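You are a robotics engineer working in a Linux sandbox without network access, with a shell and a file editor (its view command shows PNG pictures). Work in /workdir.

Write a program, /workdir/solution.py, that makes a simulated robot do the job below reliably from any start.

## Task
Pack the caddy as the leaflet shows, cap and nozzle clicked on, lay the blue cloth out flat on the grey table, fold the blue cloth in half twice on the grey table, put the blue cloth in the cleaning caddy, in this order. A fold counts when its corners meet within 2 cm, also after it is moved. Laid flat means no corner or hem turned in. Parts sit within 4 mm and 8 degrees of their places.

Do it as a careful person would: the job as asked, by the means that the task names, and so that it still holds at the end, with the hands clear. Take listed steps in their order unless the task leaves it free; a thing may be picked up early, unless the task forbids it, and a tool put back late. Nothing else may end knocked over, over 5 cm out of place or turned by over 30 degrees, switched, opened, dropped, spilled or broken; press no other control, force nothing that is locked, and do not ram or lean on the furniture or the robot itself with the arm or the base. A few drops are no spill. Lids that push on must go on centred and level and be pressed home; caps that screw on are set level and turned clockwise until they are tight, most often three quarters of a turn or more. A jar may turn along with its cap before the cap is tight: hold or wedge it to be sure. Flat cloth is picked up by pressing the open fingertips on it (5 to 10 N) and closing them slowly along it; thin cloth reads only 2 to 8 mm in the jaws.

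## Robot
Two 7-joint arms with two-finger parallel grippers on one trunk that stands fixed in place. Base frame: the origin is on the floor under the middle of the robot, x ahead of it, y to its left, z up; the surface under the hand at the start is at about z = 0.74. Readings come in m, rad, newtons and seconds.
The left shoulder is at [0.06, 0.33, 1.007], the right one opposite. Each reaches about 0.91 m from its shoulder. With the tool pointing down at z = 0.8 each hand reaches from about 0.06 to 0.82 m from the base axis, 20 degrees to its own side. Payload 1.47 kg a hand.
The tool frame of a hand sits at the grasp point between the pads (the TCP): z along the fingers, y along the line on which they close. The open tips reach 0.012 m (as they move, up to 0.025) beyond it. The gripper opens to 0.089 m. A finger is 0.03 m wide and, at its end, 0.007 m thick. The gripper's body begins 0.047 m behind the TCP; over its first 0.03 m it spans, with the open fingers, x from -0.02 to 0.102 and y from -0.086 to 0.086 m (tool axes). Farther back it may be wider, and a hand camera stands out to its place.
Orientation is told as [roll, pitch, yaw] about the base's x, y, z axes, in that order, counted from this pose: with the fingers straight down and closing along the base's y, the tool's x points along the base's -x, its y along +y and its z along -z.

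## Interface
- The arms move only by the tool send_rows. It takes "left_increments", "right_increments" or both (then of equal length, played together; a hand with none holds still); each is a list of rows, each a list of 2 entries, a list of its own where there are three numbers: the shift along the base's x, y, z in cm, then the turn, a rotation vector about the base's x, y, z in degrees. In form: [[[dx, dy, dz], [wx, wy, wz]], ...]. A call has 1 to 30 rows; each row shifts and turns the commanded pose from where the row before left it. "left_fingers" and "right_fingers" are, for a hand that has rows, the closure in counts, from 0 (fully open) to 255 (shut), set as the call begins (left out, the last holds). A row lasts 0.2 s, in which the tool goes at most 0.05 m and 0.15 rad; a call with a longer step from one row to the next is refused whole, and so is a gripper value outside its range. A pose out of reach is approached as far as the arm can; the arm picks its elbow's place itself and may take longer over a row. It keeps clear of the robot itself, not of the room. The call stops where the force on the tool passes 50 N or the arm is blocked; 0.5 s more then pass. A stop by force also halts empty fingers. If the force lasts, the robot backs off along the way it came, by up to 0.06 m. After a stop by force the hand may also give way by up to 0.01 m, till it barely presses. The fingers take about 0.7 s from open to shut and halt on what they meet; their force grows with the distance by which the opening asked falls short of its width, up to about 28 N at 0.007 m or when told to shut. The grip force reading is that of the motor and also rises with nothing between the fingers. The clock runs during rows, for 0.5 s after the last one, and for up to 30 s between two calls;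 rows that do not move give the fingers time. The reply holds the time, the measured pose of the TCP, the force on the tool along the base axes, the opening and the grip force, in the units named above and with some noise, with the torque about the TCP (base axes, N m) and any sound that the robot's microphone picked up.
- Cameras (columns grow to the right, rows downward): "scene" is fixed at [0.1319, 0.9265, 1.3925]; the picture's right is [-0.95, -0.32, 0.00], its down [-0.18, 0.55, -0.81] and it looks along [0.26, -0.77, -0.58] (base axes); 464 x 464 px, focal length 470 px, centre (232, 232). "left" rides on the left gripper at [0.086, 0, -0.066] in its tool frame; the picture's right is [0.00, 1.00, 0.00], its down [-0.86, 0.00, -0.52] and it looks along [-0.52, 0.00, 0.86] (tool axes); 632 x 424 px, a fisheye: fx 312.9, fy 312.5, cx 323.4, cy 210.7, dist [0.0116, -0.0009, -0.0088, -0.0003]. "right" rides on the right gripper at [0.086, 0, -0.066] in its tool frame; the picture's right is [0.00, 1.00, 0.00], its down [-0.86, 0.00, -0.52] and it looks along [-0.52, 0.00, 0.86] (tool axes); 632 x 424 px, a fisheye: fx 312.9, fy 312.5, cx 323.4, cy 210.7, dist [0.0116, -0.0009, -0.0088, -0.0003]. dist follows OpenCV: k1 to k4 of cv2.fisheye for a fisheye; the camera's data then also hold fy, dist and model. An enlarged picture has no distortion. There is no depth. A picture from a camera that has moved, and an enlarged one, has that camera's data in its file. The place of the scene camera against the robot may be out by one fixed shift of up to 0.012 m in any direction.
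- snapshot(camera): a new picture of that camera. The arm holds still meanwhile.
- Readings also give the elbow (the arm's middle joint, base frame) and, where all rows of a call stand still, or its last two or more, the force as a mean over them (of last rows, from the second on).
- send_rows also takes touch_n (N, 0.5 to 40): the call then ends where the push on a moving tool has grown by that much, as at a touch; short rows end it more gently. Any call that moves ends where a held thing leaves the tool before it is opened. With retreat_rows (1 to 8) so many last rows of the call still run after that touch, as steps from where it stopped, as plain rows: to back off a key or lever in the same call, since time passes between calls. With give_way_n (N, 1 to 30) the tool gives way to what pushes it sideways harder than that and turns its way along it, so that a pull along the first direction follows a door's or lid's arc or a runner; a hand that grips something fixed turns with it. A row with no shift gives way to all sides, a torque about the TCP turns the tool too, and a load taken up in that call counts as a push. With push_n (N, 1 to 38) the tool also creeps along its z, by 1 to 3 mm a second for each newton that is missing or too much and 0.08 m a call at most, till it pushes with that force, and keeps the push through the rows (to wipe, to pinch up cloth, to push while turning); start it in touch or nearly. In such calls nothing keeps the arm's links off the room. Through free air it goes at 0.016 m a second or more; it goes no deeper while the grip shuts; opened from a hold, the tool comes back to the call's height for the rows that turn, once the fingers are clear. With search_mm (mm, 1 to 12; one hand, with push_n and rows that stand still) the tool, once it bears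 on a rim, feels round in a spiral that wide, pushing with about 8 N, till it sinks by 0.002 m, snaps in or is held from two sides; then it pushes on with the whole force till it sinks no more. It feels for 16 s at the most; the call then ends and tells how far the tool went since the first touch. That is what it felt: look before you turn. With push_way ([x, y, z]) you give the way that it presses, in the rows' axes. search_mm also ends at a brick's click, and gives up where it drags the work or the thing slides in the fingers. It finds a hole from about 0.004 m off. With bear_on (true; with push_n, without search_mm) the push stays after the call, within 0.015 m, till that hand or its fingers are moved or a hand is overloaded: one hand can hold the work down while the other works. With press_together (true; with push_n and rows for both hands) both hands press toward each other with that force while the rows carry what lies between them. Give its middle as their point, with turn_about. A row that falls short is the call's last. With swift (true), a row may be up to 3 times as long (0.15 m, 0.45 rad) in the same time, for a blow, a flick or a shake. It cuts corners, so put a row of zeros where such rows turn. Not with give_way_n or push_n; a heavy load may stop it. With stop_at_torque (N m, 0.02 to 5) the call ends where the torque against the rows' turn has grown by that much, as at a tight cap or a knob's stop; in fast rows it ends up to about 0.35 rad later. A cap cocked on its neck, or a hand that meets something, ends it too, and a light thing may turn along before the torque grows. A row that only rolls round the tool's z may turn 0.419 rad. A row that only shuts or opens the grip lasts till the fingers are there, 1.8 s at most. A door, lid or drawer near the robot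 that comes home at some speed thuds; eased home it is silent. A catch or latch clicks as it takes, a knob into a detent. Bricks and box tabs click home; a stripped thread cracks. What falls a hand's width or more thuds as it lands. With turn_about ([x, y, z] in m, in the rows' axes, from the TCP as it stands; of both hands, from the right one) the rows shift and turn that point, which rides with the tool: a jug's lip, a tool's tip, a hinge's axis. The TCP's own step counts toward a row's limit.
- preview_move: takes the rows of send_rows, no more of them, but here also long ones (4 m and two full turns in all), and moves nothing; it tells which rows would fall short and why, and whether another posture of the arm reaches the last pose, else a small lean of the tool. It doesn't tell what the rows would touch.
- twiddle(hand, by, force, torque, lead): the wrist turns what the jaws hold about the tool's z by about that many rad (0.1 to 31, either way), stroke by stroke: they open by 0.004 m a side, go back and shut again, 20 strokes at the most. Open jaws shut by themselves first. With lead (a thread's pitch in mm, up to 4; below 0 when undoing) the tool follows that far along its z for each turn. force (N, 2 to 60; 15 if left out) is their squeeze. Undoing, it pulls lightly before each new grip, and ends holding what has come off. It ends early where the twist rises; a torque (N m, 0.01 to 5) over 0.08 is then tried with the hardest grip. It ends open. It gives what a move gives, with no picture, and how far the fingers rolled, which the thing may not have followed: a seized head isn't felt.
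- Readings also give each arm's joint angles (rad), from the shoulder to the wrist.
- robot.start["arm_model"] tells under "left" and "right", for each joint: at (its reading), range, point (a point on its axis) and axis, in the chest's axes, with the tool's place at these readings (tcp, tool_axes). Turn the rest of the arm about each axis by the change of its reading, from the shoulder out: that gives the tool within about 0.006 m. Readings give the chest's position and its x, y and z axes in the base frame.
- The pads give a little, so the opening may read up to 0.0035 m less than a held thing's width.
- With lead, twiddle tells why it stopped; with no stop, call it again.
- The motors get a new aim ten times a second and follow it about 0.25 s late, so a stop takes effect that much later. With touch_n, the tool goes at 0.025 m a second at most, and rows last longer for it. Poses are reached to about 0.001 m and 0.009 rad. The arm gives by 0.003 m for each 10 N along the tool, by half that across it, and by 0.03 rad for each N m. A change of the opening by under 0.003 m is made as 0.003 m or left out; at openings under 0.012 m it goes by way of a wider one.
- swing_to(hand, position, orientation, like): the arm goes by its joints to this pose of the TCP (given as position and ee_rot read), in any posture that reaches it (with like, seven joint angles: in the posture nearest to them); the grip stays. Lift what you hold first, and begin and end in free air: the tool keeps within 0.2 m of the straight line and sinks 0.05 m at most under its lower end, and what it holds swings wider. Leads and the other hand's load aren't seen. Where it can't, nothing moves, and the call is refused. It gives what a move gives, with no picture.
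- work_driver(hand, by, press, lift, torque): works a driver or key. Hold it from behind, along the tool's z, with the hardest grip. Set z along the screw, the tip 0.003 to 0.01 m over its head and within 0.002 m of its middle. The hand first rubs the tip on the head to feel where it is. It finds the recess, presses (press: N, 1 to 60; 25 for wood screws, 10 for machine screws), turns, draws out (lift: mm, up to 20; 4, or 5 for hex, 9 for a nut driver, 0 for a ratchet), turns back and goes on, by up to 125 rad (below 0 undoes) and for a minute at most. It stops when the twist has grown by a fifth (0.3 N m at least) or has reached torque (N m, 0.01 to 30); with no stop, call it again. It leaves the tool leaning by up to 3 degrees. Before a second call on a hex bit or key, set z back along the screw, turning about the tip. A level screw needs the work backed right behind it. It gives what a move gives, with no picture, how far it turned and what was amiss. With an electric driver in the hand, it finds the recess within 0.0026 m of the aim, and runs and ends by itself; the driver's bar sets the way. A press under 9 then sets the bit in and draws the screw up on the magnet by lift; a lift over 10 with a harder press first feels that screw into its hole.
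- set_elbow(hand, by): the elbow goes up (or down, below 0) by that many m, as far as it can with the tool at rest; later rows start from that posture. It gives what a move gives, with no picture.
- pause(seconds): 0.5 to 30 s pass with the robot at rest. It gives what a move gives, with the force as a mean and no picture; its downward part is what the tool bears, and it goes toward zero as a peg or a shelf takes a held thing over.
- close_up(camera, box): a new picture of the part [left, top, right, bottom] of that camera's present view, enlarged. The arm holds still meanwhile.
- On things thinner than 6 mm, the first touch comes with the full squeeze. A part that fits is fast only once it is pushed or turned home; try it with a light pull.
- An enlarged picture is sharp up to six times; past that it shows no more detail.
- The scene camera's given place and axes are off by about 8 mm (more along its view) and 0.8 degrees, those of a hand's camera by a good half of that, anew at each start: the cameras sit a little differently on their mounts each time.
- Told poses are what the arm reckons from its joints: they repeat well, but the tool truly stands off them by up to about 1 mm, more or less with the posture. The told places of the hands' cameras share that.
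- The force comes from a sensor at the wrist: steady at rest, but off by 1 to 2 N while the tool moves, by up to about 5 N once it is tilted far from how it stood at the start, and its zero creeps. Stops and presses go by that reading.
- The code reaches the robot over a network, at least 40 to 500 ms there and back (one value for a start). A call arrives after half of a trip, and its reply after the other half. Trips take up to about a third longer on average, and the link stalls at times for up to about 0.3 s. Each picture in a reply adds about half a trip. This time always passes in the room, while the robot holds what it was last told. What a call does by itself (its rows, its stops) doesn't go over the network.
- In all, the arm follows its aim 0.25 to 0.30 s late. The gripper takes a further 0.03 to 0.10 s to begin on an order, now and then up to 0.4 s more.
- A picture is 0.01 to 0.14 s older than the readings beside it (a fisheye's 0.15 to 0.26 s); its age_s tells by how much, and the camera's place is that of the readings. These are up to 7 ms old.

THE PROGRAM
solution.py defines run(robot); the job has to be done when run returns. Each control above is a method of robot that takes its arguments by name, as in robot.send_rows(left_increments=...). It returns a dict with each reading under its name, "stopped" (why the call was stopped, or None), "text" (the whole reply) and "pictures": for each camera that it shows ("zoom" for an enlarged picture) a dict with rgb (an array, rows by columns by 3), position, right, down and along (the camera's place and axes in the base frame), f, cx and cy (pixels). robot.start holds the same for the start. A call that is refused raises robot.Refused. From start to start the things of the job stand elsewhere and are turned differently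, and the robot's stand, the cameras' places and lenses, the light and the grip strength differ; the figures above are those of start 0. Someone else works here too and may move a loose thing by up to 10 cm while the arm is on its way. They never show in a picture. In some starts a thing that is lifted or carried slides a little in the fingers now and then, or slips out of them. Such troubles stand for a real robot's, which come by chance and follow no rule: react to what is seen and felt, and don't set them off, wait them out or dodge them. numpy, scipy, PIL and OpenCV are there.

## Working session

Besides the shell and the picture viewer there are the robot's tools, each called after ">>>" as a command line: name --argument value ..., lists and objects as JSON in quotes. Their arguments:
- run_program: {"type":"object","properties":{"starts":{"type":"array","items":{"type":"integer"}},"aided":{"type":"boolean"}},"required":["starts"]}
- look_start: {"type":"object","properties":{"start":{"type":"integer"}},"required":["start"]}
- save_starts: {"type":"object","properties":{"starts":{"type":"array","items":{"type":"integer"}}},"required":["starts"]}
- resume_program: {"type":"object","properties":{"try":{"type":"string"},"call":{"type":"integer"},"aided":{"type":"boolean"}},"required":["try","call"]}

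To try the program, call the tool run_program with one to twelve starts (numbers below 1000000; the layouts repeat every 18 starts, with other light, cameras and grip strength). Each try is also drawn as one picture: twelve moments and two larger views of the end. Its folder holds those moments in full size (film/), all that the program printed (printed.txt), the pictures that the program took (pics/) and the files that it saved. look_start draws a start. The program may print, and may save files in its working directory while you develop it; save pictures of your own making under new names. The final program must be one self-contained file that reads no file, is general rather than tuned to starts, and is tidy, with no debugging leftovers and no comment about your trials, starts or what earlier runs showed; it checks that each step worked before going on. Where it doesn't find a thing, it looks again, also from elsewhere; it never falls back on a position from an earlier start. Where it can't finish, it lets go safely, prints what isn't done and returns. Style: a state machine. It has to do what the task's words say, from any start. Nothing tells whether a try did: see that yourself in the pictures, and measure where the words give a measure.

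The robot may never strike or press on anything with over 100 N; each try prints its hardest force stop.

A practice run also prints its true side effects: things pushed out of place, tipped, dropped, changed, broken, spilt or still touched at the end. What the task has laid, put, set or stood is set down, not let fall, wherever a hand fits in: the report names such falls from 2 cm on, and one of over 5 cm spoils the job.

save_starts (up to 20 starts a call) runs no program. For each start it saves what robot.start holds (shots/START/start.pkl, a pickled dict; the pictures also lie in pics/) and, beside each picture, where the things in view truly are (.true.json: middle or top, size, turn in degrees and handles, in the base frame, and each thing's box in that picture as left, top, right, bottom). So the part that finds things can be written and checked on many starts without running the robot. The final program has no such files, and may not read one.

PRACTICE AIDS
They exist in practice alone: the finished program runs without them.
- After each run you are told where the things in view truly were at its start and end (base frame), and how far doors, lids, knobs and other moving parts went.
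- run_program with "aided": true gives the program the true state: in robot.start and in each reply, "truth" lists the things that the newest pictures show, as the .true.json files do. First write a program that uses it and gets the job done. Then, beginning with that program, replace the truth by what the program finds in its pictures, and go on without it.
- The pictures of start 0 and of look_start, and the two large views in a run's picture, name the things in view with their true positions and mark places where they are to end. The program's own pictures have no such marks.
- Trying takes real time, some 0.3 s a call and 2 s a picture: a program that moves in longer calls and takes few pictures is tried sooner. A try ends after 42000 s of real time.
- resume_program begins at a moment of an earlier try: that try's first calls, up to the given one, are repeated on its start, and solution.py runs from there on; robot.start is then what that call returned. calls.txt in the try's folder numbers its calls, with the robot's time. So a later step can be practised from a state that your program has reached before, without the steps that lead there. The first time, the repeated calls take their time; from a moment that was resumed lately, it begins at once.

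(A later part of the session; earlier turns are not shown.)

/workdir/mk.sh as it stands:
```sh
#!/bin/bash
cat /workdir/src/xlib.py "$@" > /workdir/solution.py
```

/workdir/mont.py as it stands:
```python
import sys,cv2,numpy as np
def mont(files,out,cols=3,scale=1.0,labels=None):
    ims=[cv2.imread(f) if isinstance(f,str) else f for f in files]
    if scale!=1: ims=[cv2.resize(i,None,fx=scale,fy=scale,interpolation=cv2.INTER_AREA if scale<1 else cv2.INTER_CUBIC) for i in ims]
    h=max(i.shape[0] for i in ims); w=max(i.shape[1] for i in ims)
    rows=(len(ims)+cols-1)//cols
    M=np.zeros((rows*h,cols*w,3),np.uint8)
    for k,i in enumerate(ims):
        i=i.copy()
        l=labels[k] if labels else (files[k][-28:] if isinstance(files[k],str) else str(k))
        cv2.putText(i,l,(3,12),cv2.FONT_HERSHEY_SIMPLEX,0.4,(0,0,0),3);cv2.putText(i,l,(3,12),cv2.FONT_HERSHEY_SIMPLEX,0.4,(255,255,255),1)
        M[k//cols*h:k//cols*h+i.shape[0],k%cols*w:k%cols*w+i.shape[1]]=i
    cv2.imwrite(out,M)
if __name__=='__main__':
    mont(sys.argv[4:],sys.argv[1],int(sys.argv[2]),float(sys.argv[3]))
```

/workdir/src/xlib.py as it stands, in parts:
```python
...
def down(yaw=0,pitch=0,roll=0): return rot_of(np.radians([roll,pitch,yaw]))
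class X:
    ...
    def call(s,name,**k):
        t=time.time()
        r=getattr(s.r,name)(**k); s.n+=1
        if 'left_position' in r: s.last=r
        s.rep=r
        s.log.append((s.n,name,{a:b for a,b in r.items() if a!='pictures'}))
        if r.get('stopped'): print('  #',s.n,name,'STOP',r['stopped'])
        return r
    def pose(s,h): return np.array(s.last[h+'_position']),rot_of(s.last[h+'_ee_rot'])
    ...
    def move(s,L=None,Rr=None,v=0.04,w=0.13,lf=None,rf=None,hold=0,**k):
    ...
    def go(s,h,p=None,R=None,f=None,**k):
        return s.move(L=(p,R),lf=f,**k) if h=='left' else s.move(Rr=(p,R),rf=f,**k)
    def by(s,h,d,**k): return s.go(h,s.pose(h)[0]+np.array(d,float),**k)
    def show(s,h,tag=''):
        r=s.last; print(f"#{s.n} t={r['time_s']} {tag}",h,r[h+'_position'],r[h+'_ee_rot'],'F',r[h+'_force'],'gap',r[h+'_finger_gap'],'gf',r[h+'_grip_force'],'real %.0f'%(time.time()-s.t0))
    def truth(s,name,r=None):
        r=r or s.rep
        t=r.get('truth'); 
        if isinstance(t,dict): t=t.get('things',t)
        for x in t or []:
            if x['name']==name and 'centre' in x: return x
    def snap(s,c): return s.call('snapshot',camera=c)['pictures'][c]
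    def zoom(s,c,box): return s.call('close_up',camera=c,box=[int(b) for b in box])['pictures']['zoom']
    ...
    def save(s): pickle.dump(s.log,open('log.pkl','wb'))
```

View /workdir/v/a.png

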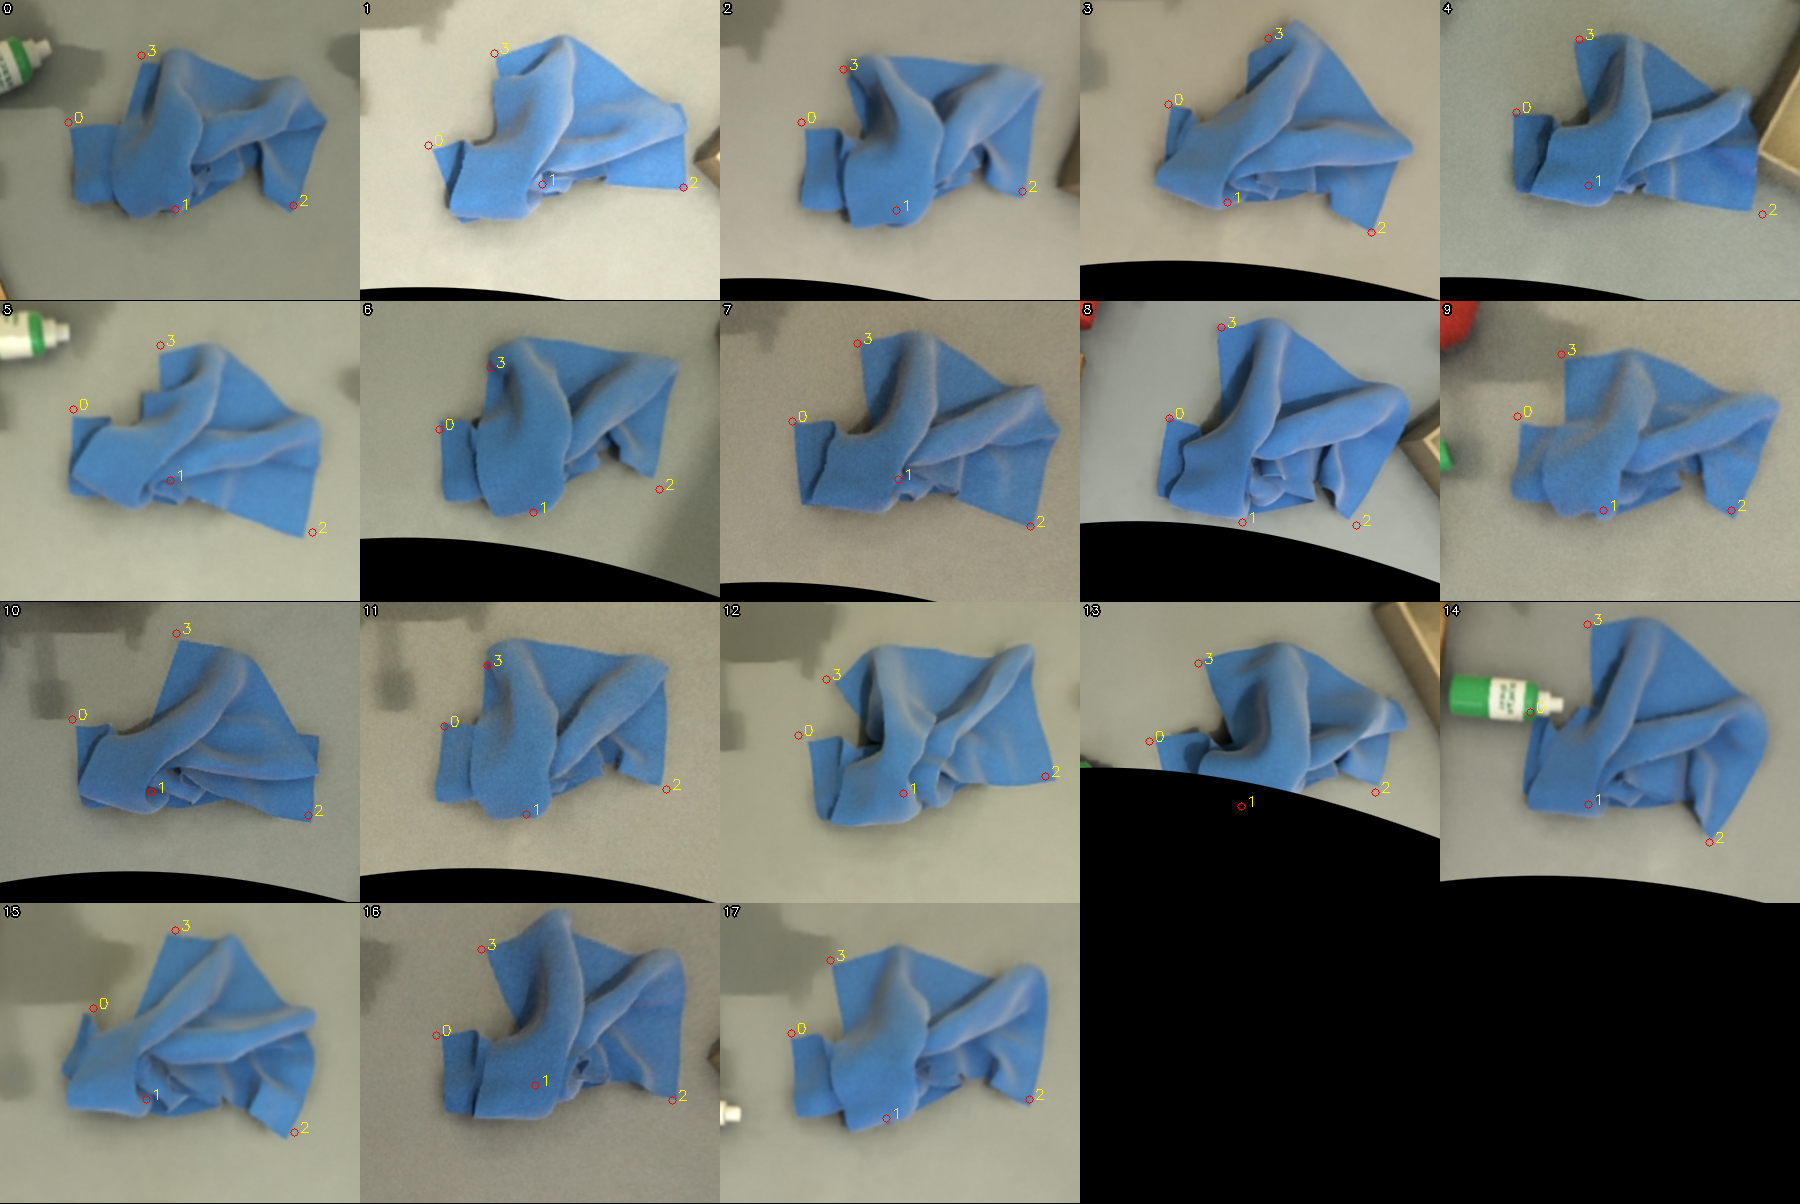

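```bash
cd /workdir; cat > exp/e2.py <<'E'
KEY={}
def ident(robot):
    c=[t for t in robot.start['truth'] if t['name']=='blue cloth'][0]['centre']
    C=[[0.446,-0.007],[0.441,0.025],[0.444,-0.023],[0.359,-0.024],[0.41,0.029],[0.45,0.09],[0.413,-0.066],[0.484,-0.026],[0.444,-0.012],[0.418,0.067],[0.441,0.042],[0.369,-0.01],[0.493,-0.031],[0.392,-0.056],[0.391,0.142],[0.462,0.008],[0.454,-0.088],[0.444,-0.077]]
    return int(np.argmin(np.linalg.norm(np.array(C)-c[:2],axis=1)))
def cnt(g): return int(np.clip(round(255*(1-g/0.0887)),0,255))
def run(robot):
    x=X(robot); s=ident(robot); print('layout',s,time.strftime('%H:%M:%S'))
    C=np.array(x.truth('blue cloth',robot.start)['own_corners'])
    # edge direction (deg, base frame) from corner 3 toward 2, and from 2 toward 3
    a3,a2={1:(-70,0),7:(-78,-15),10:(-105,-5),16:(-60,5)}[s]
    gap,inn={1:(0.04,0.012),7:(0.04,0.022),10:(0.03,0.010),16:(0.05,0.02)}[s]
    u=lambda a:np.array([np.cos(np.radians(a)),np.sin(np.radians(a)),0])
    pl=C[3]+0.018*u(a3)+inn*u(a3-90); pr=C[2]+0.018*u(a2)+inn*u(a2+90)
    pl[2]=pr[2]=0.80
    # tool x = -u(yaw); left camera toward +edge direction (inward), right camera outward
    yl=a3+180; yr=a2
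    x.move(L=(pl+[0,0,.12],down(yl)),Rr=(pr+[0,-0.1,.12],down(yr)),lf=cnt(gap),rf=cnt(gap),v=0.05,w=0.145); x.show('left');x.show('right');print(x.rep['text'])
    x.go('left',pl-[0,0,.025]);x.show('left')
    x.by('left',[0,0,-0.03],touch_n=4);x.show('left','touch')
    x.call('send_rows',left_increments=[[[0,0,0],[0,0,0]]]*3,left_fingers=255,push_n=7);x.show('left','shut');print(x.rep['text'][-400:])
    x.move(L=(x.pose('left')[0]+[0.02,0.03,0.04],None),Rr=(pr-[0,0,0.02],None));x.show('left');x.show('right')
    x.zoom('left',[170,100,470,400])
    x.by('right',[0,0,-0.03],touch_n=4);x.show('right','touch')
    x.call('send_rows',right_increments=[[[0,0,0],[0,0,0]]]*3,right_fingers=255,push_n=7);x.show('right','shut')
    x.by('right',[0,0,0.04]);x.show('right')
    x.zoom('right',[170,100,470,400]);x.snap('scene');print(x.truth('blue cloth'))
    x.move(L=([0.42,0.12,1.12],down(90)),Rr=([0.42,-0.12,1.12],down(90)));x.show('left');x.show('right')
    x.snap('scene');print(x.truth('blue cloth'));x.snap('left');x.snap('right')
    x.move(L=([0.42,0.17,1.12],None),Rr=([0.42,-0.17,1.12],None),touch_n=4);x.show('left');x.show('right')
    x.snap('scene');print(x.truth('blue cloth'));x.snap('left');x.snap('right')
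    print(time.strftime('%H:%M:%S'))
    x.save()
E
./mk.sh exp/e2.py
```

```text
(no output)
```

>>> run_program --starts '[1,7,10,16]' --aided true

```text
start 1: the program ran to its end; ended at 25 s after 19 calls; force stops 0; side effects: cc cloth is still touched; picture: runs/006_start1/film.png
truly, at the start (base frame, m): cleaning caddy middle [0.453, -0.323, 0.755], turned -135.0 degrees; screen spray middle [0.612, 0.462, 0.759], turned 4.0 degrees; keyboard brush middle [0.486, 0.341, 0.802], turned -87.0 degrees; air blower middle [0.639, 0.314, 0.805], turned 128.0 degrees; spray cap middle [0.362, 0.298, 0.773], turned -163.0 degrees; blower nozzle middle [0.346, 0.393, 0.746], turned 98.0 degrees; blue cloth middle [0.441, 0.025, 0.761], its own corners [[0.445, 0.136, 0.741], [0.406, 0.023, 0.741], [0.403, -0.119, 0.741], [0.537, 0.071, 0.742]], 24% lying open; grey table top [0.595, 0.015, 0.74], turned 90.0 degrees; cleaning caddy top [0.427, -0.297, 0.745], turned -135.0 degrees; parts board middle [0.486, 0.341, 0.753], turned -87.0 degrees
truly, at the end (base frame, m): cleaning caddy middle [0.447, -0.294, 0.755], turned -136.0 degrees; screen spray middle [0.612, 0.462, 0.759], turned 4.0 degrees; keyboard brush middle [0.486, 0.341, 0.802], turned -87.0 degrees; air blower middle [0.639, 0.314, 0.805], turned 128.0 degrees; spray cap middle [0.362, 0.298, 0.773], turned -163.0 degrees; blower nozzle middle [0.346, 0.393, 0.746], turned 98.0 degrees; blue cloth middle [0.421, 0.128, 0.907], its own corners [[0.498, 0.205, 0.841], [0.418, 0.075, 0.741], [0.363, 0.076, 0.822], [0.421, 0.162, 1.094]], 13% lying open; grey table top [0.595, 0.015, 0.74], turned 90.0 degrees; cleaning caddy top [0.422, -0.268, 0.745], turned -136.0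 degrees; parts board middle [0.486, 0.341, 0.753], turned -87.0 degrees
1.669, -0.73, -1.182, 2.381, -0.724, 1.196, -2.227]
right_elbow: [0.1261, -0.5048, 1.2389]
left joints allow a turn about the tool's z of: [2.967, -4.363]
chest position: [-0.0001, 0.0001, 1.007]
chest axes: [[1.0, 0.0, 0.0001], [0.0, 1.0, 0.0], [-0.0001, 0.0, 1.0]]
#5 t=10.6  left [0.5513, 0.0799, 0.8025] [0.002, 0.004, 1.918] F [0.3, -0.2, 0.1] gap 0.0036 gf 27.4 real 79
#5 t=10.6  right [0.4228, -0.1089, 0.7831] [-0.008, 0.0, -0.002] F [0.9, -3.9, 6.3] gap 0.0432 gf 2.9 real 79
  # 7 send_rows STOP stopped in row 1 (right hand): the force on the tool changed by as much as was asked; the commanded pose now lies on the row's line, as far along as the tool got
#7 t=12.6 touch right [0.422, -0.1062, 0.7718] [-0.002, 0.0, -0.002] F [-0.9, 1.0, 3.0] gap 0.0428 gf 0.1 real 111
#8 t=14.7 shut right [0.4223, -0.1063, 0.7722] [0.009, 0.002, 0.009] F [1.1, -1.1, 5.1] gap 0.0369 gf 18.6 real 141
  # 9 send_rows STOP stopped in row 2 (right hand): the held thing left the tool; the commanded pose is now the measured one
#9 t=15.8  right [0.4214, -0.1084, 0.8084] [-0.002, -0.003, -0.002] F [0.0, 0.0, -0.3] gap 0.0 gf 21.0 real 156
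{'name': 'blue cloth', 'centre': [0.459, 0.037, 0.761], 'corners': [[0.369, 0.098, 0.741], [0.411, -0.096, 0.742], [0.552, -0.056, 0.746], [0.537, 0.113, 0.792]], 'top_z': 0.807, 'own_corners': [[0.443, 0.14, 0.741], [0.407, 0.024, 0.741], [0.411, -0.096, 0.742], [0.546, 0.097, 0.777]], 'lies_open': 0.3}
#12 t=20.8  left [0.4203, 0.1197, 1.12] [0.002, 0.006, 1.572] F [-0.1, 0.2, -0.1] gap 0.0036 gf 27.7 real 231
#12 t=20.8  right [0.4201, -0.1198, 1.1161] [-0.002, 0.0, 1.548] F [-0.5, -0.1, -0.1] gap 0.0 gf 19.6 real 231
{'name': 'blue cloth', 'centre': [0.42, 0.104, 0.907], 'corners': [[0.361, 0.049, 0.823], [0.486, 0.017, 0.764], [0.495, 0.167, 0.841], [0.387, 0.196, 0.798]], 'top_z': 1.11, 'own_corners': [[0.495, 0.167, 0.841], [0.419, 0.06, 0.741], [0.361, 0.049, 0.823], [0.421, 0.137, 1.095]], 'lies_open': 0.13}
#16 t=23.9  left [0.4203, 0.1448, 1.1195] [0.002, 0.005, 1.574] F [0.0, 0.1, -0.2] gap 0.0036 gf 28.0 real 281
#16 t=23.9  right [0.4197, -0.1212, 1.1161] [-0.002, 0.0, 1.547] F [-0.5, 0.0, -0.2] gap 0.0 gf 19.7 real 281
{'name': 'blue cloth', 'centre': [0.421, 0.128, 0.907], 'corners': [[0.361, 0.077, 0.823], [0.488, 0.033, 0.767], [0.497, 0.203, 0.841], [0.398, 0.229, 0.805]], 'top_z': 1.11, 'own_corners': [[0.497, 0.203, 0.841], [0.418, 0.075, 0.741], [0.361, 0.077, 0.823], [0.421, 0.162, 1.094]], 'lies_open': 0.13}
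14:44:25

start 7: the program ran to its end; ended at 35 s after 19 calls; force stops 0; side effects: cc cloth is still touched; picture: runs/006_start7/film.png
truly, at the start (base frame, m): cleaning caddy middle [0.426, -0.499, 0.755], turned 35.0 degrees; screen spray middle [0.435, 0.359, 0.811], turned 170.0 degrees; keyboard brush middle [0.53, 0.314, 0.802], turned -101.0 degrees; air blower middle [0.678, 0.253, 0.805], turned 65.0 degrees; spray cap middle [0.376, 0.33, 0.773], turned -13.0 degrees; blower nozzle middle [0.601, 0.265, 0.764], turned 72.0 degrees; blue cloth middle [0.484, -0.026, 0.759], its own corners [[0.514, 0.082, 0.741], [0.456, -0.024, 0.741], [0.409, -0.156, 0.741], [0.592, 0.017, 0.744]], 27% lying open; grey table top [0.595, -0.085, 0.74], turned 90.0 degrees; cleaning caddy top [0.447, -0.529, 0.745], turned 35.0 degrees; parts board middle [0.53, 0.314, 0.753], turned -101.0 degrees; teal t-shirt middle [0.813, -0.485, 0.776], its own corners (two of the hem, then the upper outer ends) [[0.734, -0.49, 0.745], [0.806, -0.482, 0.745], [0.863, -0.584, 0.745], [0.758, -0.409, 0.745]], the middle of its top edge [0.897, -0.508, 0.749], 20% lying open; returns basket middle [0.81, -0.495, 0.76], turned -90.0 degrees
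truly, at the end (base frame, m): cleaning caddy middle [0.426, -0.499, 0.755], turned 35.0 degrees; screen spray middle [0.435, 0.359, 0.811], turned 170.0 degrees; keyboard brush middle [0.53, 0.314, 0.802], turned -101.0 degrees; air blower middle [0.678, 0.253, 0.805], turned 65.0 degrees; spray cap middle [0.376, 0.33, 0.773], turned -13.0 degrees; blower nozzle middle [0.601, 0.265, 0.764], turned 72.0 degrees; blue cloth middle [0.421, 0.019, 0.957], its own corners [[0.463, 0.16, 0.791], [0.42, -0.122, 0.795], [0.439, -0.116, 1.072], [0.463, 0.121, 1.043]], 13% lying open; grey table top [0.595, -0.085, 0.74], turned 90.0 degrees; parts board middle [0.53, 0.314, 0.753], turned -101.0 degrees
[0.02, -0.16, 0.17]
right_moment: [0.03, -0.02, 0.01]
right_finger_gap: 0.0405
right_grip_force: 0.0
right_joint angles: [1.311, -0.443, -1.004, 2.407, -0.438, 1.033, -2.29]
right_elbow: [0.077, -0.438, 1.284]
left joints allow a turn about the tool's z of: [2.793, -4.363]
chest position: [-0.0002, -0.0002, 1.0069]
chest axes: [[1.0, 0.0, 0.0001], [0.0, 1.0, 0.0], [-0.0001, 0.0, 1.0]]
#5 t=11.6  left [0.5943, 0.025, 0.8014] [0.005, -0.003, 1.777] F [0.2, -0.3, -0.1] gap 0.0008 gf 28.0 real 79
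#5 t=11.6  right [0.4328, -0.1395, 0.7807] [-0.007, 0.002, -0.26] F [0.0, -0.2, 0.2] gap 0.0405 gf 0.2 real 79
  # 7 send_rows STOP stopped in row 1 (right hand): the force on the tool changed by as much as was asked; the commanded pose now lies on the row's line, as far along as the tool got
#7 t=14.2 touch right [0.4328, -0.1387, 0.766] [-0.004, 0.0, -0.26] F [0.2, -0.2, 2.2] gap 0.0405 gf 0.6 real 103
#8 t=20.6 shut right [0.4333, -0.138, 0.7667] [0.003, -0.002, -0.26] F [-0.6, -0.3, 7.1] gap 0.0029 gf 4.3 real 178
#9 t=22.0  right [0.4319, -0.1391, 0.8043] [0.003, 0.0, -0.26] F [-0.2, 0.0, 0.0] gap 0.0025 gf 3.0 real 196
{'name': 'blue cloth', 'centre': [0.492, -0.023, 0.761], 'corners': [[0.431, -0.161, 0.769], [0.525, -0.152, 0.764], [0.636, 0.03, 0.743], [0.434, 0.074, 0.741]], 'top_z': 0.803, 'own_corners': [[0.516, 0.082, 0.741], [0.456, -0.024, 0.741], [0.431, -0.161, 0.769], [0.636, 0.03, 0.743]], 'lies_open': 0.3}
#12 t=27.9  left [0.4195, 0.1185, 1.1208] [0.0, -0.002, 1.566] F [-0.1, 0.0, -0.1] gap 0.0008 gf 27.5 real 270
#12 t=27.9  right [0.4203, -0.1211, 1.1148] [-0.008, 0.0, 1.538] F [0.0, 0.0, -0.3] gap 0.0015 gf 28.4 real 270
{'name': 'blue cloth', 'centre': [0.423, 0.016, 0.954], 'corners': [[0.388, 0.12, 0.793], [0.397, -0.118, 1.05], [0.429, -0.126, 1.078], [0.468, 0.134, 0.794]], 'top_z': 1.107, 'own_corners': [[0.468, 0.134, 0.794], [0.43, -0.115, 0.794], [0.44, -0.102, 1.071], [0.458, 0.094, 1.04]], 'lies_open': 0.13}
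#16 t=32.6  left [0.4202, 0.1443, 1.1201] [0.0, -0.002, 1.566] F [0.1, -0.2, -0.3] gap 0.0008 gf 27.9 real 322
#16 t=32.6  right [0.42, -0.135, 1.116] [-0.008, 0.0, 1.538] F [0.0, 0.0, -0.1] gap 0.0015 gf 27.7 real 322
{'name': 'blue cloth', 'centre': [0.421, 0.019, 0.957], 'corners': [[0.396, -0.132, 1.051], [0.429, -0.14, 1.079], [0.463, 0.163, 0.791], [0.437, 0.161, 1.053]], 'top_z': 1.108, 'own_corners': [[0.463, 0.163, 0.791], [0.42, -0.122, 0.795], [0.439, -0.116, 1.072], [0.463, 0.121, 1.042]], 'lies_open': 0.13}
14:44:57

start 10: the program ran to its end; ended at 29 s after 19 calls; force stops 0; side effects: cc cloth is still touched; picture: runs/006_start10/film.png
truly, at the start (base frame, m): cleaning caddy middle [0.448, -0.497, 0.755], turned 4.0 degrees; screen spray middle [0.3, 0.389, 0.758], turned -108.0 degrees; keyboard brush middle [0.518, 0.302, 0.802], turned -108.0 degrees; air blower middle [0.626, 0.145, 0.766], turned 155.0 degrees; spray cap middle [0.469, 0.416, 0.755], turned 111.0 degrees; blower nozzle middle [0.536, 0.235, 0.746], turned 39.0 degrees; blue cloth middle [0.441, 0.042, 0.761], its own corners [[0.474, 0.15, 0.741], [0.4, 0.071, 0.741], [0.377, -0.086, 0.741], [0.559, 0.046, 0.745]], 24% lying open; grey table top [0.595, -0.085, 0.74], turned 90.0 degrees; cleaning caddy top [0.45, -0.533, 0.745], turned 4.0 degrees; parts board middle [0.518, 0.302, 0.753], turned -108.0 degrees
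truly, at the end (base frame, m): cleaning caddy middle [0.448, -0.497, 0.755], turned 4.0 degrees; screen spray middle [0.3, 0.389, 0.758], turned -108.0 degrees; keyboard brush middle [0.518, 0.302, 0.802], turned -108.0 degrees; air blower middle [0.626, 0.145, 0.766], turned 155.0 degrees; spray cap middle [0.469, 0.416, 0.755], turned 111.0 degrees; blower nozzle middle [0.536, 0.235, 0.746], turned 39.0 degrees; blue cloth middle [0.421, 0.135, 0.848], its own corners [[0.369, 0.265, 0.754], [0.411, 0.099, 0.741], [0.443, 0.169, 0.759], [0.42, 0.185, 1.097]], 13% lying open; grey table top [0.595, -0.085, 0.74], turned 90.0 degrees; cleaning caddy top [0.45, -0.533, 0.745], turned 4.0 degrees; parts board middle [0.518, 0.302, 0.753], turned -108.0 degrees
: [0.15, -0.08, -0.25]
right_moment: [0.01, 0.02, 0.01]
right_finger_gap: 0.03
right_grip_force: 0.0
right_joint angles: [-0.963, -0.904, 1.175, 2.403, 0.845, 1.318, 2.964]
right_elbow: [-0.024, -0.123, 1.2039]
left joints allow a turn about the tool's z of: [2.269, -4.887]
chest position: [-0.0001, -0.0001, 1.0072]
chest axes: [[1.0, 0.0, 0.0001], [0.0, 1.0, 0.0], [-0.0001, 0.0, 1.0]]
#5 t=14.1  left [0.5645, 0.0615, 0.8013] [0.002, 0.005, 1.305] F [-0.1, 0.1, -0.1] gap 0.0012 gf 5.9 real 105
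#5 t=14.1  right [0.3962, -0.0766, 0.7796] [-0.005, 0.004, -0.087] F [-0.1, 0.4, -0.1] gap 0.03 gf 0.1 real 105
  # 7 send_rows STOP stopped in row 1 (right hand): the force on the tool changed by as much as was asked; the commanded pose now lies on the row's line, as far along as the tool got
#7 t=16.2 touch right [0.3963, -0.0775, 0.7668] [-0.002, 0.002, -0.087] F [0.2, -0.4, 0.9] gap 0.03 gf 0.1 real 132
#8 t=18.2 shut right [0.3965, -0.0774, 0.766] [0.0, -0.002, -0.087] F [-0.9, 0.1, 6.6] gap 0.0 gf 22.5 real 152
#9 t=19.4  right [0.3958, -0.0776, 0.8028] [-0.002, 0.0, -0.087] F [-0.1, 0.0, -0.1] gap 0.0 gf 22.8 real 163
{'name': 'blue cloth', 'centre': [0.446, 0.046, 0.76], 'corners': [[0.385, -0.089, 0.741], [0.474, -0.094, 0.741], [0.569, 0.077, 0.778], [0.389, 0.138, 0.741]], 'top_z': 0.817, 'own_corners': [[0.471, 0.154, 0.741], [0.401, 0.071, 0.741], [0.385, -0.089, 0.741], [0.569, 0.077, 0.778]], 'lies_open': 0.26}
#12 t=23.8  left [0.4206, 0.1205, 1.1196] [0.002, 0.003, 1.571] F [0.0, 0.0, -0.5] gap 0.0012 gf 6.0 real 216
#12 t=23.8  right [0.4205, -0.1211, 1.1203] [-0.002, 0.002, 1.573] F [0.2, -0.2, -0.4] gap 0.0 gf 23.0 real 216
{'name': 'blue cloth', 'centre': [0.419, 0.096, 0.848], 'corners': [[0.401, -0.002, 0.747], [0.442, -0.015, 0.757], [0.393, 0.236, 0.756], [0.393, 0.236, 0.756]], 'top_z': 1.097, 'own_corners': [[0.393, 0.236, 0.756], [0.401, 0.076, 0.741], [0.422, 0.134, 0.757], [0.421, 0.136, 1.097]], 'lies_open': 0.13}
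#16 t=27.8  left [0.4197, 0.1693, 1.1197] [0.004, 0.003, 1.571] F [0.0, 0.0, -0.2] gap 0.0012 gf 5.9 real 257
#16 t=27.8  right [0.4198, -0.1695, 1.1195] [-0.003, 0.0, 1.571] F [0.1, 0.1, -0.5] gap 0.0 gf 22.9 real 257
{'name': 'blue cloth', 'centre': [0.421, 0.134, 0.848], 'corners': [[0.365, 0.262, 0.754], [0.396, 0.021, 0.741], [0.435, 0.019, 0.762], [0.377, 0.257, 0.787]], 'top_z': 1.097, 'own_corners': [[0.365, 0.262, 0.754], [0.411, 0.099, 0.741], [0.443, 0.169, 0.759], [0.42, 0.185, 1.097]], 'lies_open': 0.13}
14:43:55

start 16: the program ran to its end; ended at 31 s after 19 calls; force stops 0; side effects: cc cloth is still touched; picture: runs/006_start16/film.png
truly, at the start (base frame, m): cleaning caddy middle [0.446, -0.447, 0.755], turned 39.0 degrees; screen spray middle [0.449, 0.298, 0.811], turned -95.0 degrees; keyboard brush middle [0.387, 0.304, 0.802], turned -95.0 degrees; air blower middle [0.244, 0.428, 0.766], turned -8.0 degrees; spray cap middle [0.255, 0.278, 0.773], turned 152.0 degrees; blower nozzle middle [0.344, 0.345, 0.764], turned 89.0 degrees; blue cloth middle [0.454, -0.088, 0.761], its own corners [[0.472, 0.016, 0.741], [0.422, -0.083, 0.741], [0.406, -0.22, 0.741], [0.557, -0.029, 0.742]], 27% lying open; grey table top [0.595, -0.085, 0.74], turned 90.0 degrees; cleaning caddy top [0.469, -0.476, 0.745], turned 39.0 degrees; parts board middle [0.387, 0.304, 0.753], turned -95.0 degrees; teal t-shirt middle [0.813, -0.486, 0.776], its own corners (two of the hem, then the upper outer ends) [[0.734, -0.49, 0.745], [0.806, -0.482, 0.745], [0.862, -0.584, 0.745], [0.758, -0.409, 0.745]], the middle of its top edge [0.897, -0.509, 0.749], 20% lying open
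truly, at the end (base frame, m): cleaning caddy middle [0.446, -0.447, 0.755], turned 39.0 degrees; screen spray middle [0.449, 0.298, 0.811], turned -95.0 degrees; keyboard brush middle [0.387, 0.304, 0.802], turned -95.0 degrees; air blower middle [0.244, 0.428, 0.766], turned -8.0 degrees; spray cap middle [0.255, 0.278, 0.773], turned 152.0 degrees; blower nozzle middle [0.344, 0.345, 0.764], turned 89.0 degrees; blue cloth middle [0.416, 0.012, 0.957], its own corners [[0.418, 0.182, 0.777], [0.422, -0.155, 0.8], [0.426, -0.159, 1.08], [0.42, 0.188, 1.096]], 10% lying open; grey table top [0.595, -0.085, 0.74], turned 90.0 degrees; cleaning caddy top [0.469, -0.476, 0.745], turned 39.0 degrees; parts board middle [0.387, 0.304, 0.753], turned -95.0 degrees
ow: [0.0218, -0.2231, 1.282]
left joints allow a turn about the tool's z of: [3.142, -3.84]
chest position: [-0.0, 0.0, 1.007]
chest axes: [[1.0, 0.0, 0.0002], [0.0, 1.0, 0.0], [-0.0002, 0.0, 1.0]]
#5 t=14.6  left [0.5692, -0.0239, 0.8015] [0.002, 0.0, 2.094] F [-0.2, -0.1, -0.4] gap 0.0029 gf 12.4 real 119
#5 t=14.6  right [0.4218, -0.1982, 0.78] [-0.003, 0.007, 0.082] F [-0.5, -0.1, 0.2] gap 0.0499 gf 0.0 real 119
  # 7 send_rows STOP stopped in row 1 (right hand): the force on the tool changed by as much as was asked; the commanded pose now lies on the row's line, as far along as the tool got
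#7 t=16.4 touch right [0.4225, -0.1985, 0.7646] [-0.002, 0.002, 0.082] F [-0.2, 0.2, 1.6] gap 0.0499 gf 0.4 real 143
#8 t=22.4 shut right [0.4229, -0.1989, 0.7661] [0.004, -0.002, 0.08] F [-0.4, 0.3, 6.2] gap 0.0029 gf 6.5 real 220
#9 t=23.5  right [0.4215, -0.1986, 0.8037] [0.004, 0.0, 0.08] F [-0.4, -0.6, -0.2] gap 0.0029 gf 6.9 real 233
{'name': 'blue cloth', 'centre': [0.464, -0.084, 0.761], 'corners': [[0.385, 0.004, 0.748], [0.423, -0.201, 0.76], [0.566, -0.175, 0.743], [0.553, 0.001, 0.781]], 'top_z': 0.8, 'own_corners': [[0.465, 0.02, 0.741], [0.422, -0.083, 0.741], [0.423, -0.201, 0.76], [0.557, -0.002, 0.778]], 'lies_open': 0.3}
#12 t=26.9  left [0.4192, 0.1206, 1.1199] [0.002, 0.004, 1.575] F [0.1, 0.0, 0.0] gap 0.0029 gf 12.2 real 286
#12 t=26.9  right [0.4216, -0.1199, 1.1211] [-0.007, 0.005, 1.571] F [-0.2, -0.1, -0.6] gap 0.0029 gf 6.6 real 286
{'name': 'blue cloth', 'centre': [0.41, 0.02, 0.946], 'corners': [[0.368, 0.102, 0.843], [0.397, -0.126, 0.832], [0.444, -0.103, 1.089], [0.438, 0.165, 0.779]], 'top_z': 1.114, 'own_corners': [[0.438, 0.165, 0.779], [0.411, -0.133, 0.805], [0.422, -0.118, 1.078], [0.42, 0.145, 1.096]], 'lies_open': 0.18}
  # 16 send_rows STOP stopped in row 2 (left hand): the force on the tool changed by as much as was asked; the commanded pose now lies on the row's line, as far along as the tool got
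#16 t=30.3  left [0.4195, 0.1635, 1.1198] [0.002, 0.007, 1.574] F [-0.2, -2.6, -0.6] gap 0.0029 gf 12.6 real 334
#16 t=30.3  right [0.4192, -0.1648, 1.1192] [-0.005, 0.0, 1.572] F [-0.6, 2.3, -0.3] gap 0.0029 gf 7.0 real 334
{'name': 'blue cloth', 'centre': [0.415, 0.012, 0.957], 'corners': [[0.415, 0.193, 1.08], [0.404, -0.158, 0.898], [0.426, -0.159, 1.08], [0.418, 0.193, 1.098]], 'top_z': 1.113, 'own_corners': [[0.422, 0.181, 0.777], [0.413, -0.154, 0.8], [0.426, -0.159, 1.08], [0.42, 0.188, 1.096]], 'lies_open': 0.1}
14:45:08
```

```bash
cd /workdir; ls runs; for d in $(ls -d runs/* | tail -4); do grep -E '^#|^layout|^[0-9]|STOP|own_c' $d/printed.txt | sed -E "s/'corners.*'top_z/'top_z/" | cut -c1-260; done; python3 mont.py v/a.png 5 0.6 $(for d in $(ls -d runs/* | tail -4); do ls $d/pics/*.png | grep -v 000_ | sed -n '1p;2p;7p;8p;9p'; done)
```

```text
002_start1
003_start0
005_start0
006_start1
006_start10
006_start16
006_start7
layout 1 14:39:23
#1 t=3.5  left [0.5324, 0.0502, 0.9212] [0.002, 0.002, 1.92] F [0.2, 0.0, 0.0] gap 0.04 gf 0.1 real 9
#1 t=3.5  right [0.4211, -0.2068, 0.9206] [0.0, 0.0, -0.002] F [-0.3, -0.2, -0.1] gap 0.0404 gf 0.1 real 9
#2 t=5.2  left [0.5319, 0.0495, 0.7754] [0.002, 0.002, 1.918] F [0.0, 0.5, 0.6] gap 0.04 gf 0.1 real 16
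  # 3 send_rows STOP stopped in row 1 (left hand): the force on the tool changed by as much as was asked; the commanded pose now lies on the row's line, as far along as the tool got
#3 t=6.7 touch left [0.5318, 0.0494, 0.7654] [0.002, 0.002, 1.918] F [0.1, -0.1, 1.3] gap 0.04 gf 0.0 real 33
#4 t=8.8 shut left [0.5324, 0.0484, 0.7659] [-0.002, 0.007, 1.917] F [0.3, -0.5, 5.6] gap 0.0036 gf 27.1 real 58
#5 t=10.6  left [0.5513, 0.0799, 0.8025] [0.002, 0.004, 1.918] F [0.3, -0.2, 0.1] gap 0.0036 gf 27.4 real 79
#5 t=10.6  right [0.4228, -0.1089, 0.7831] [-0.008, 0.0, -0.002] F [0.9, -3.9, 6.3] gap 0.0432 gf 2.9 real 79
  # 7 send_rows STOP stopped in row 1 (right hand): the force on the tool changed by as much as was asked; the commanded pose now lies on the row's line, as far along as the tool got
#7 t=12.6 touch right [0.422, -0.1062, 0.7718] [-0.002, 0.0, -0.002] F [-0.9, 1.0, 3.0] gap 0.0428 gf 0.1 real 111
#8 t=14.7 shut right [0.4223, -0.1063, 0.7722] [0.009, 0.002, 0.009] F [1.1, -1.1, 5.1] gap 0.0369 gf 18.6 real 141
  # 9 send_rows STOP stopped in row 2 (right hand): the held thing left the tool; the commanded pose is now the measured one
#9 t=15.8  right [0.4214, -0.1084, 0.8084] [-0.002, -0.003, -0.002] F [0.0, 0.0, -0.3] gap 0.0 gf 21.0 real 156
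{'name': 'blue cloth', 'centre': [0.459, 0.037, 0.761], 'top_z': 0.807, 'own_corners': [[0.443, 0.14, 0.741], [0.407, 0.024, 0.741], [0.411, -0.096, 0.742], [0.546, 0.097, 0.777]], 'lies_open': 0.3}
#12 t=20.8  left [0.4203, 0.1197, 1.12] [0.002, 0.006, 1.572] F [-0.1, 0.2, -0.1] gap 0.0036 gf 27.7 real 231
#12 t=20.8  right [0.4201, -0.1198, 1.1161] [-0.002, 0.0, 1.548] F [-0.5, -0.1, -0.1] gap 0.0 gf 19.6 real 231
{'name': 'blue cloth', 'centre': [0.42, 0.104, 0.907], 'top_z': 1.11, 'own_corners': [[0.495, 0.167, 0.841], [0.419, 0.06, 0.741], [0.361, 0.049, 0.823], [0.421, 0.137, 1.095]], 'lies_open': 0.13}
#16 t=23.9  left [0.4203, 0.1448, 1.1195] [0.002, 0.005, 1.574] F [0.0, 0.1, -0.2] gap 0.0036 gf 28.0 real 281
#16 t=23.9  right [0.4197, -0.1212, 1.1161] [-0.002, 0.0, 1.547] F [-0.5, 0.0, -0.2] gap 0.0 gf 19.7 real 281
{'name': 'blue cloth', 'centre': [0.421, 0.128, 0.907], 'top_z': 1.11, 'own_corners': [[0.497, 0.203, 0.841], [0.418, 0.075, 0.741], [0.361, 0.077, 0.823], [0.421, 0.162, 1.094]], 'lies_open': 0.13}
14:44:25
layout 10 14:39:22
#1 t=2.9  left [0.5442, 0.0313, 0.92] [-0.002, -0.003, 1.309] F [0.0, -0.1, 0.1] gap 0.03 gf 0.1 real 7
#1 t=2.9  right [0.3957, -0.1785, 0.9197] [-0.003, 0.002, -0.087] F [0.2, -0.2, -0.2] gap 0.03 gf 0.1 real 7
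#2 t=4.5  left [0.5451, 0.0314, 0.7755] [-0.002, -0.003, 1.308] F [0.0, 0.0, 0.0] gap 0.03 gf 0.1 real 13
  # 3 send_rows STOP stopped in row 1 (left hand): the force on the tool changed by as much as was asked; the commanded pose now lies on the row's line, as far along as the tool got
#3 t=6.0 touch left [0.5453, 0.0308, 0.7665] [0.0, -0.003, 1.308] F [0.0, 0.2, 0.8] gap 0.03 gf 0.0 real 26
#4 t=12.2 shut left [0.546, 0.0304, 0.7662] [-0.003, 0.005, 1.306] F [0.4, -0.3, 5.5] gap 0.0012 gf 7.0 real 84
#5 t=14.1  left [0.5645, 0.0615, 0.8013] [0.002, 0.005, 1.305] F [-0.1, 0.1, -0.1] gap 0.0012 gf 5.9 real 105
#5 t=14.1  right [0.3962, -0.0766, 0.7796] [-0.005, 0.004, -0.087] F [-0.1, 0.4, -0.1] gap 0.03 gf 0.1 real 105
  # 7 send_rows STOP stopped in row 1 (right hand): the force on the tool changed by as much as was asked; the commanded pose now lies on the row's line, as far along as the tool got
#7 t=16.2 touch right [0.3963, -0.0775, 0.7668] [-0.002, 0.002, -0.087] F [0.2, -0.4, 0.9] gap 0.03 gf 0.1 real 132
#8 t=18.2 shut right [0.3965, -0.0774, 0.766] [0.0, -0.002, -0.087] F [-0.9, 0.1, 6.6] gap 0.0 gf 22.5 real 152
#9 t=19.4  right [0.3958, -0.0776, 0.8028] [-0.002, 0.0, -0.087] F [-0.1, 0.0, -0.1] gap 0.0 gf 22.8 real 163
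{'name': 'blue cloth', 'centre': [0.446, 0.046, 0.76], 'top_z': 0.817, 'own_corners': [[0.471, 0.154, 0.741], [0.401, 0.071, 0.741], [0.385, -0.089, 0.741], [0.569, 0.077, 0.778]], 'lies_open': 0.26}
#12 t=23.8  left [0.4206, 0.1205, 1.1196] [0.002, 0.003, 1.571] F [0.0, 0.0, -0.5] gap 0.0012 gf 6.0 real 216
#12 t=23.8  right [0.4205, -0.1211, 1.1203] [-0.002, 0.002, 1.573] F [0.2, -0.2, -0.4] gap 0.0 gf 23.0 real 216
{'name': 'blue cloth', 'centre': [0.419, 0.096, 0.848], 'top_z': 1.097, 'own_corners': [[0.393, 0.236, 0.756], [0.401, 0.076, 0.741], [0.422, 0.134, 0.757], [0.421, 0.136, 1.097]], 'lies_open': 0.13}
#16 t=27.8  left [0.4197, 0.1693, 1.1197] [0.004, 0.003, 1.571] F [0.0, 0.0, -0.2] gap 0.0012 gf 5.9 real 257
#16 t=27.8  right [0.4198, -0.1695, 1.1195] [-0.003, 0.0, 1.571] F [0.1, 0.1, -0.5] gap 0.0 gf 22.9 real 257
{'name': 'blue cloth', 'centre': [0.421, 0.134, 0.848], 'top_z': 1.097, 'own_corners': [[0.365, 0.262, 0.754], [0.411, 0.099, 0.741], [0.443, 0.169, 0.759], [0.42, 0.185, 1.097]], 'lies_open': 0.13}
14:43:55
layout 16 14:39:25
#1 t=3.8  left [0.5488, -0.0555, 0.9189] [0.0, -0.001, 2.095] F [-0.1, -0.1, -0.3] gap 0.0499 gf 0.0 real 10
#1 t=3.8  right [0.422, -0.298, 0.921] [-0.003, 0.003, 0.082] F [-0.3, -0.3, 0.0] gap 0.0499 gf 0.1 real 10
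#2 t=5.4  left [0.5486, -0.0544, 0.7755] [0.002, 0.0, 2.095] F [0.0, 0.2, -0.2] gap 0.0499 gf 0.1 real 19
  # 3 send_rows STOP stopped in row 1 (left hand): the force on the tool changed by as much as was asked; the commanded pose now lies on the row's line, as far along as the tool got
#3 t=6.8 touch left [0.5496, -0.0548, 0.7652] [0.004, 0.0, 2.094] F [0.0, 0.2, 0.6] gap 0.0499 gf 0.4 real 34
#4 t=12.9 shut left [0.5503, -0.0553, 0.7666] [0.0, 0.005, 2.092] F [-1.1, 0.3, 6.8] gap 0.0029 gf 12.7 real 97
0.0]
#5 t=14.6  left [0.5692, -0.0239, 0.8015] [0.002, 0.0, 2.094] F [-0.2, -0.1, -0.4] gap 0.0029 gf 12.4 real 119
#5 t=14.6  right [0.4218, -0.1982, 0.78] [-0.003, 0.007, 0.082] F [-0.5, -0.1, 0.2] gap 0.0499 gf 0.0 real 119
  # 7 send_rows STOP stopped in row 1 (right hand): the force on the tool changed by as much as was asked; the commanded pose now lies on the row's line, as far along as the tool got
#7 t=16.4 touch right [0.4225, -0.1985, 0.7646] [-0.002, 0.002, 0.082] F [-0.2, 0.2, 1.6] gap 0.0499 gf 0.4 real 143
#8 t=22.4 shut right [0.4229, -0.1989, 0.7661] [0.004, -0.002, 0.08] F [-0.4, 0.3, 6.2] gap 0.0029 gf 6.5 real 220
#9 t=23.5  right [0.4215, -0.1986, 0.8037] [0.004, 0.0, 0.08] F [-0.4, -0.6, -0.2] gap 0.0029 gf 6.9 real 233
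{'name': 'blue cloth', 'centre': [0.464, -0.084, 0.761], 'top_z': 0.8, 'own_corners': [[0.465, 0.02, 0.741], [0.422, -0.083, 0.741], [0.423, -0.201, 0.76], [0.557, -0.002, 0.778]], 'lies_open': 0.3}
#12 t=26.9  left [0.4192, 0.1206, 1.1199] [0.002, 0.004, 1.575] F [0.1, 0.0, 0.0] gap 0.0029 gf 12.2 real 286
#12 t=26.9  right [0.4216, -0.1199, 1.1211] [-0.007, 0.005, 1.571] F [-0.2, -0.1, -0.6] gap 0.0029 gf 6.6 real 286
{'name': 'blue cloth', 'centre': [0.41, 0.02, 0.946], 'top_z': 1.114, 'own_corners': [[0.438, 0.165, 0.779], [0.411, -0.133, 0.805], [0.422, -0.118, 1.078], [0.42, 0.145, 1.096]], 'lies_open': 0.18}
  # 16 send_rows STOP stopped in row 2 (left hand): the force on the tool changed by as much as was asked; the commanded pose now lies on the row's line, as far along as the tool got
#16 t=30.3  left [0.4195, 0.1635, 1.1198] [0.002, 0.007, 1.574] F [-0.2, -2.6, -0.6] gap 0.0029 gf 12.6 real 334
#16 t=30.3  right [0.4192, -0.1648, 1.1192] [-0.005, 0.0, 1.572] F [-0.6, 2.3, -0.3] gap 0.0029 gf 7.0 real 334
{'name': 'blue cloth', 'centre': [0.415, 0.012, 0.957], 'top_z': 1.113, 'own_corners': [[0.422, 0.181, 0.777], [0.413, -0.154, 0.8], [0.426, -0.159, 1.08], [0.42, 0.188, 1.096]], 'lies_open': 0.1}
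14:45:08
layout 7 14:39:19
#1 t=3.4  left [0.5741, -0.0059, 0.9207] [0.003, 0.003, 1.785] F [0.2, -0.1, -0.3] gap 0.0401 gf 0.0 real 10
#1 t=3.4  right [0.4318, -0.24, 0.9203] [-0.005, 0.0, -0.26] F [0.0, -0.1, 0.1] gap 0.0405 gf 0.2 real 10
#2 t=5.2  left [0.5742, -0.0051, 0.7754] [0.002, 0.0, 1.78] F [-0.1, -0.1, 0.5] gap 0.0401 gf 0.0 real 17
  # 3 send_rows STOP stopped in row 1 (left hand): the force on the tool changed by as much as was asked; the commanded pose now lies on the row's line, as far along as the tool got
#3 t=6.9 touch left [0.5743, -0.0049, 0.7669] [0.004, 0.002, 1.78] F [0.2, -0.2, 1.0] gap 0.0401 gf 0.1 real 36
#4 t=9.7 shut left [0.5756, -0.0061, 0.7667] [0.0, 0.004, 1.777] F [-0.3, 0.0, 6.5] gap 0.0008 gf 28.2 real 62
#5 t=11.6  left [0.5943, 0.025, 0.8014] [0.005, -0.003, 1.777] F [0.2, -0.3, -0.1] gap 0.0008 gf 28.0 real 79
#5 t=11.6  right [0.4328, -0.1395, 0.7807] [-0.007, 0.002, -0.26] F [0.0, -0.2, 0.2] gap 0.0405 gf 0.2 real 79
  # 7 send_rows STOP stopped in row 1 (right hand): the force on the tool changed by as much as was asked; the commanded pose now lies on the row's line, as far along as the tool got
#7 t=14.2 touch right [0.4328, -0.1387, 0.766] [-0.004, 0.0, -0.26] F [0.2, -0.2, 2.2] gap 0.0405 gf 0.6 real 103
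#8 t=20.6 shut right [0.4333, -0.138, 0.7667] [0.003, -0.002, -0.26] F [-0.6, -0.3, 7.1] gap 0.0029 gf 4.3 real 178
#9 t=22.0  right [0.4319, -0.1391, 0.8043] [0.003, 0.0, -0.26] F [-0.2, 0.0, 0.0] gap 0.0025 gf 3.0 real 196
{'name': 'blue cloth', 'centre': [0.492, -0.023, 0.761], 'top_z': 0.803, 'own_corners': [[0.516, 0.082, 0.741], [0.456, -0.024, 0.741], [0.431, -0.161, 0.769], [0.636, 0.03, 0.743]], 'lies_open': 0.3}
#12 t=27.9  left [0.4195, 0.1185, 1.1208] [0.0, -0.002, 1.566] F [-0.1, 0.0, -0.1] gap 0.0008 gf 27.5 real 270
#12 t=27.9  right [0.4203, -0.1211, 1.1148] [-0.008, 0.0, 1.538] F [0.0, 0.0, -0.3] gap 0.0015 gf 28.4 real 270
{'name': 'blue cloth', 'centre': [0.423, 0.016, 0.954], 'top_z': 1.107, 'own_corners': [[0.468, 0.134, 0.794], [0.43, -0.115, 0.794], [0.44, -0.102, 1.071], [0.458, 0.094, 1.04]], 'lies_open': 0.13}
#16 t=32.6  left [0.4202, 0.1443, 1.1201] [0.0, -0.002, 1.566] F [0.1, -0.2, -0.3] gap 0.0008 gf 27.9 real 322
#16 t=32.6  right [0.42, -0.135, 1.116] [-0.008, 0.0, 1.538] F [0.0, 0.0, -0.1] gap 0.0015 gf 27.7 real 322
{'name': 'blue cloth', 'centre': [0.421, 0.019, 0.957], 'top_z': 1.108, 'own_corners': [[0.463, 0.163, 0.791], [0.42, -0.122, 0.795], [0.439, -0.116, 1.072], [0.463, 0.121, 1.042]], 'lies_open': 0.13}
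14:44:57
```

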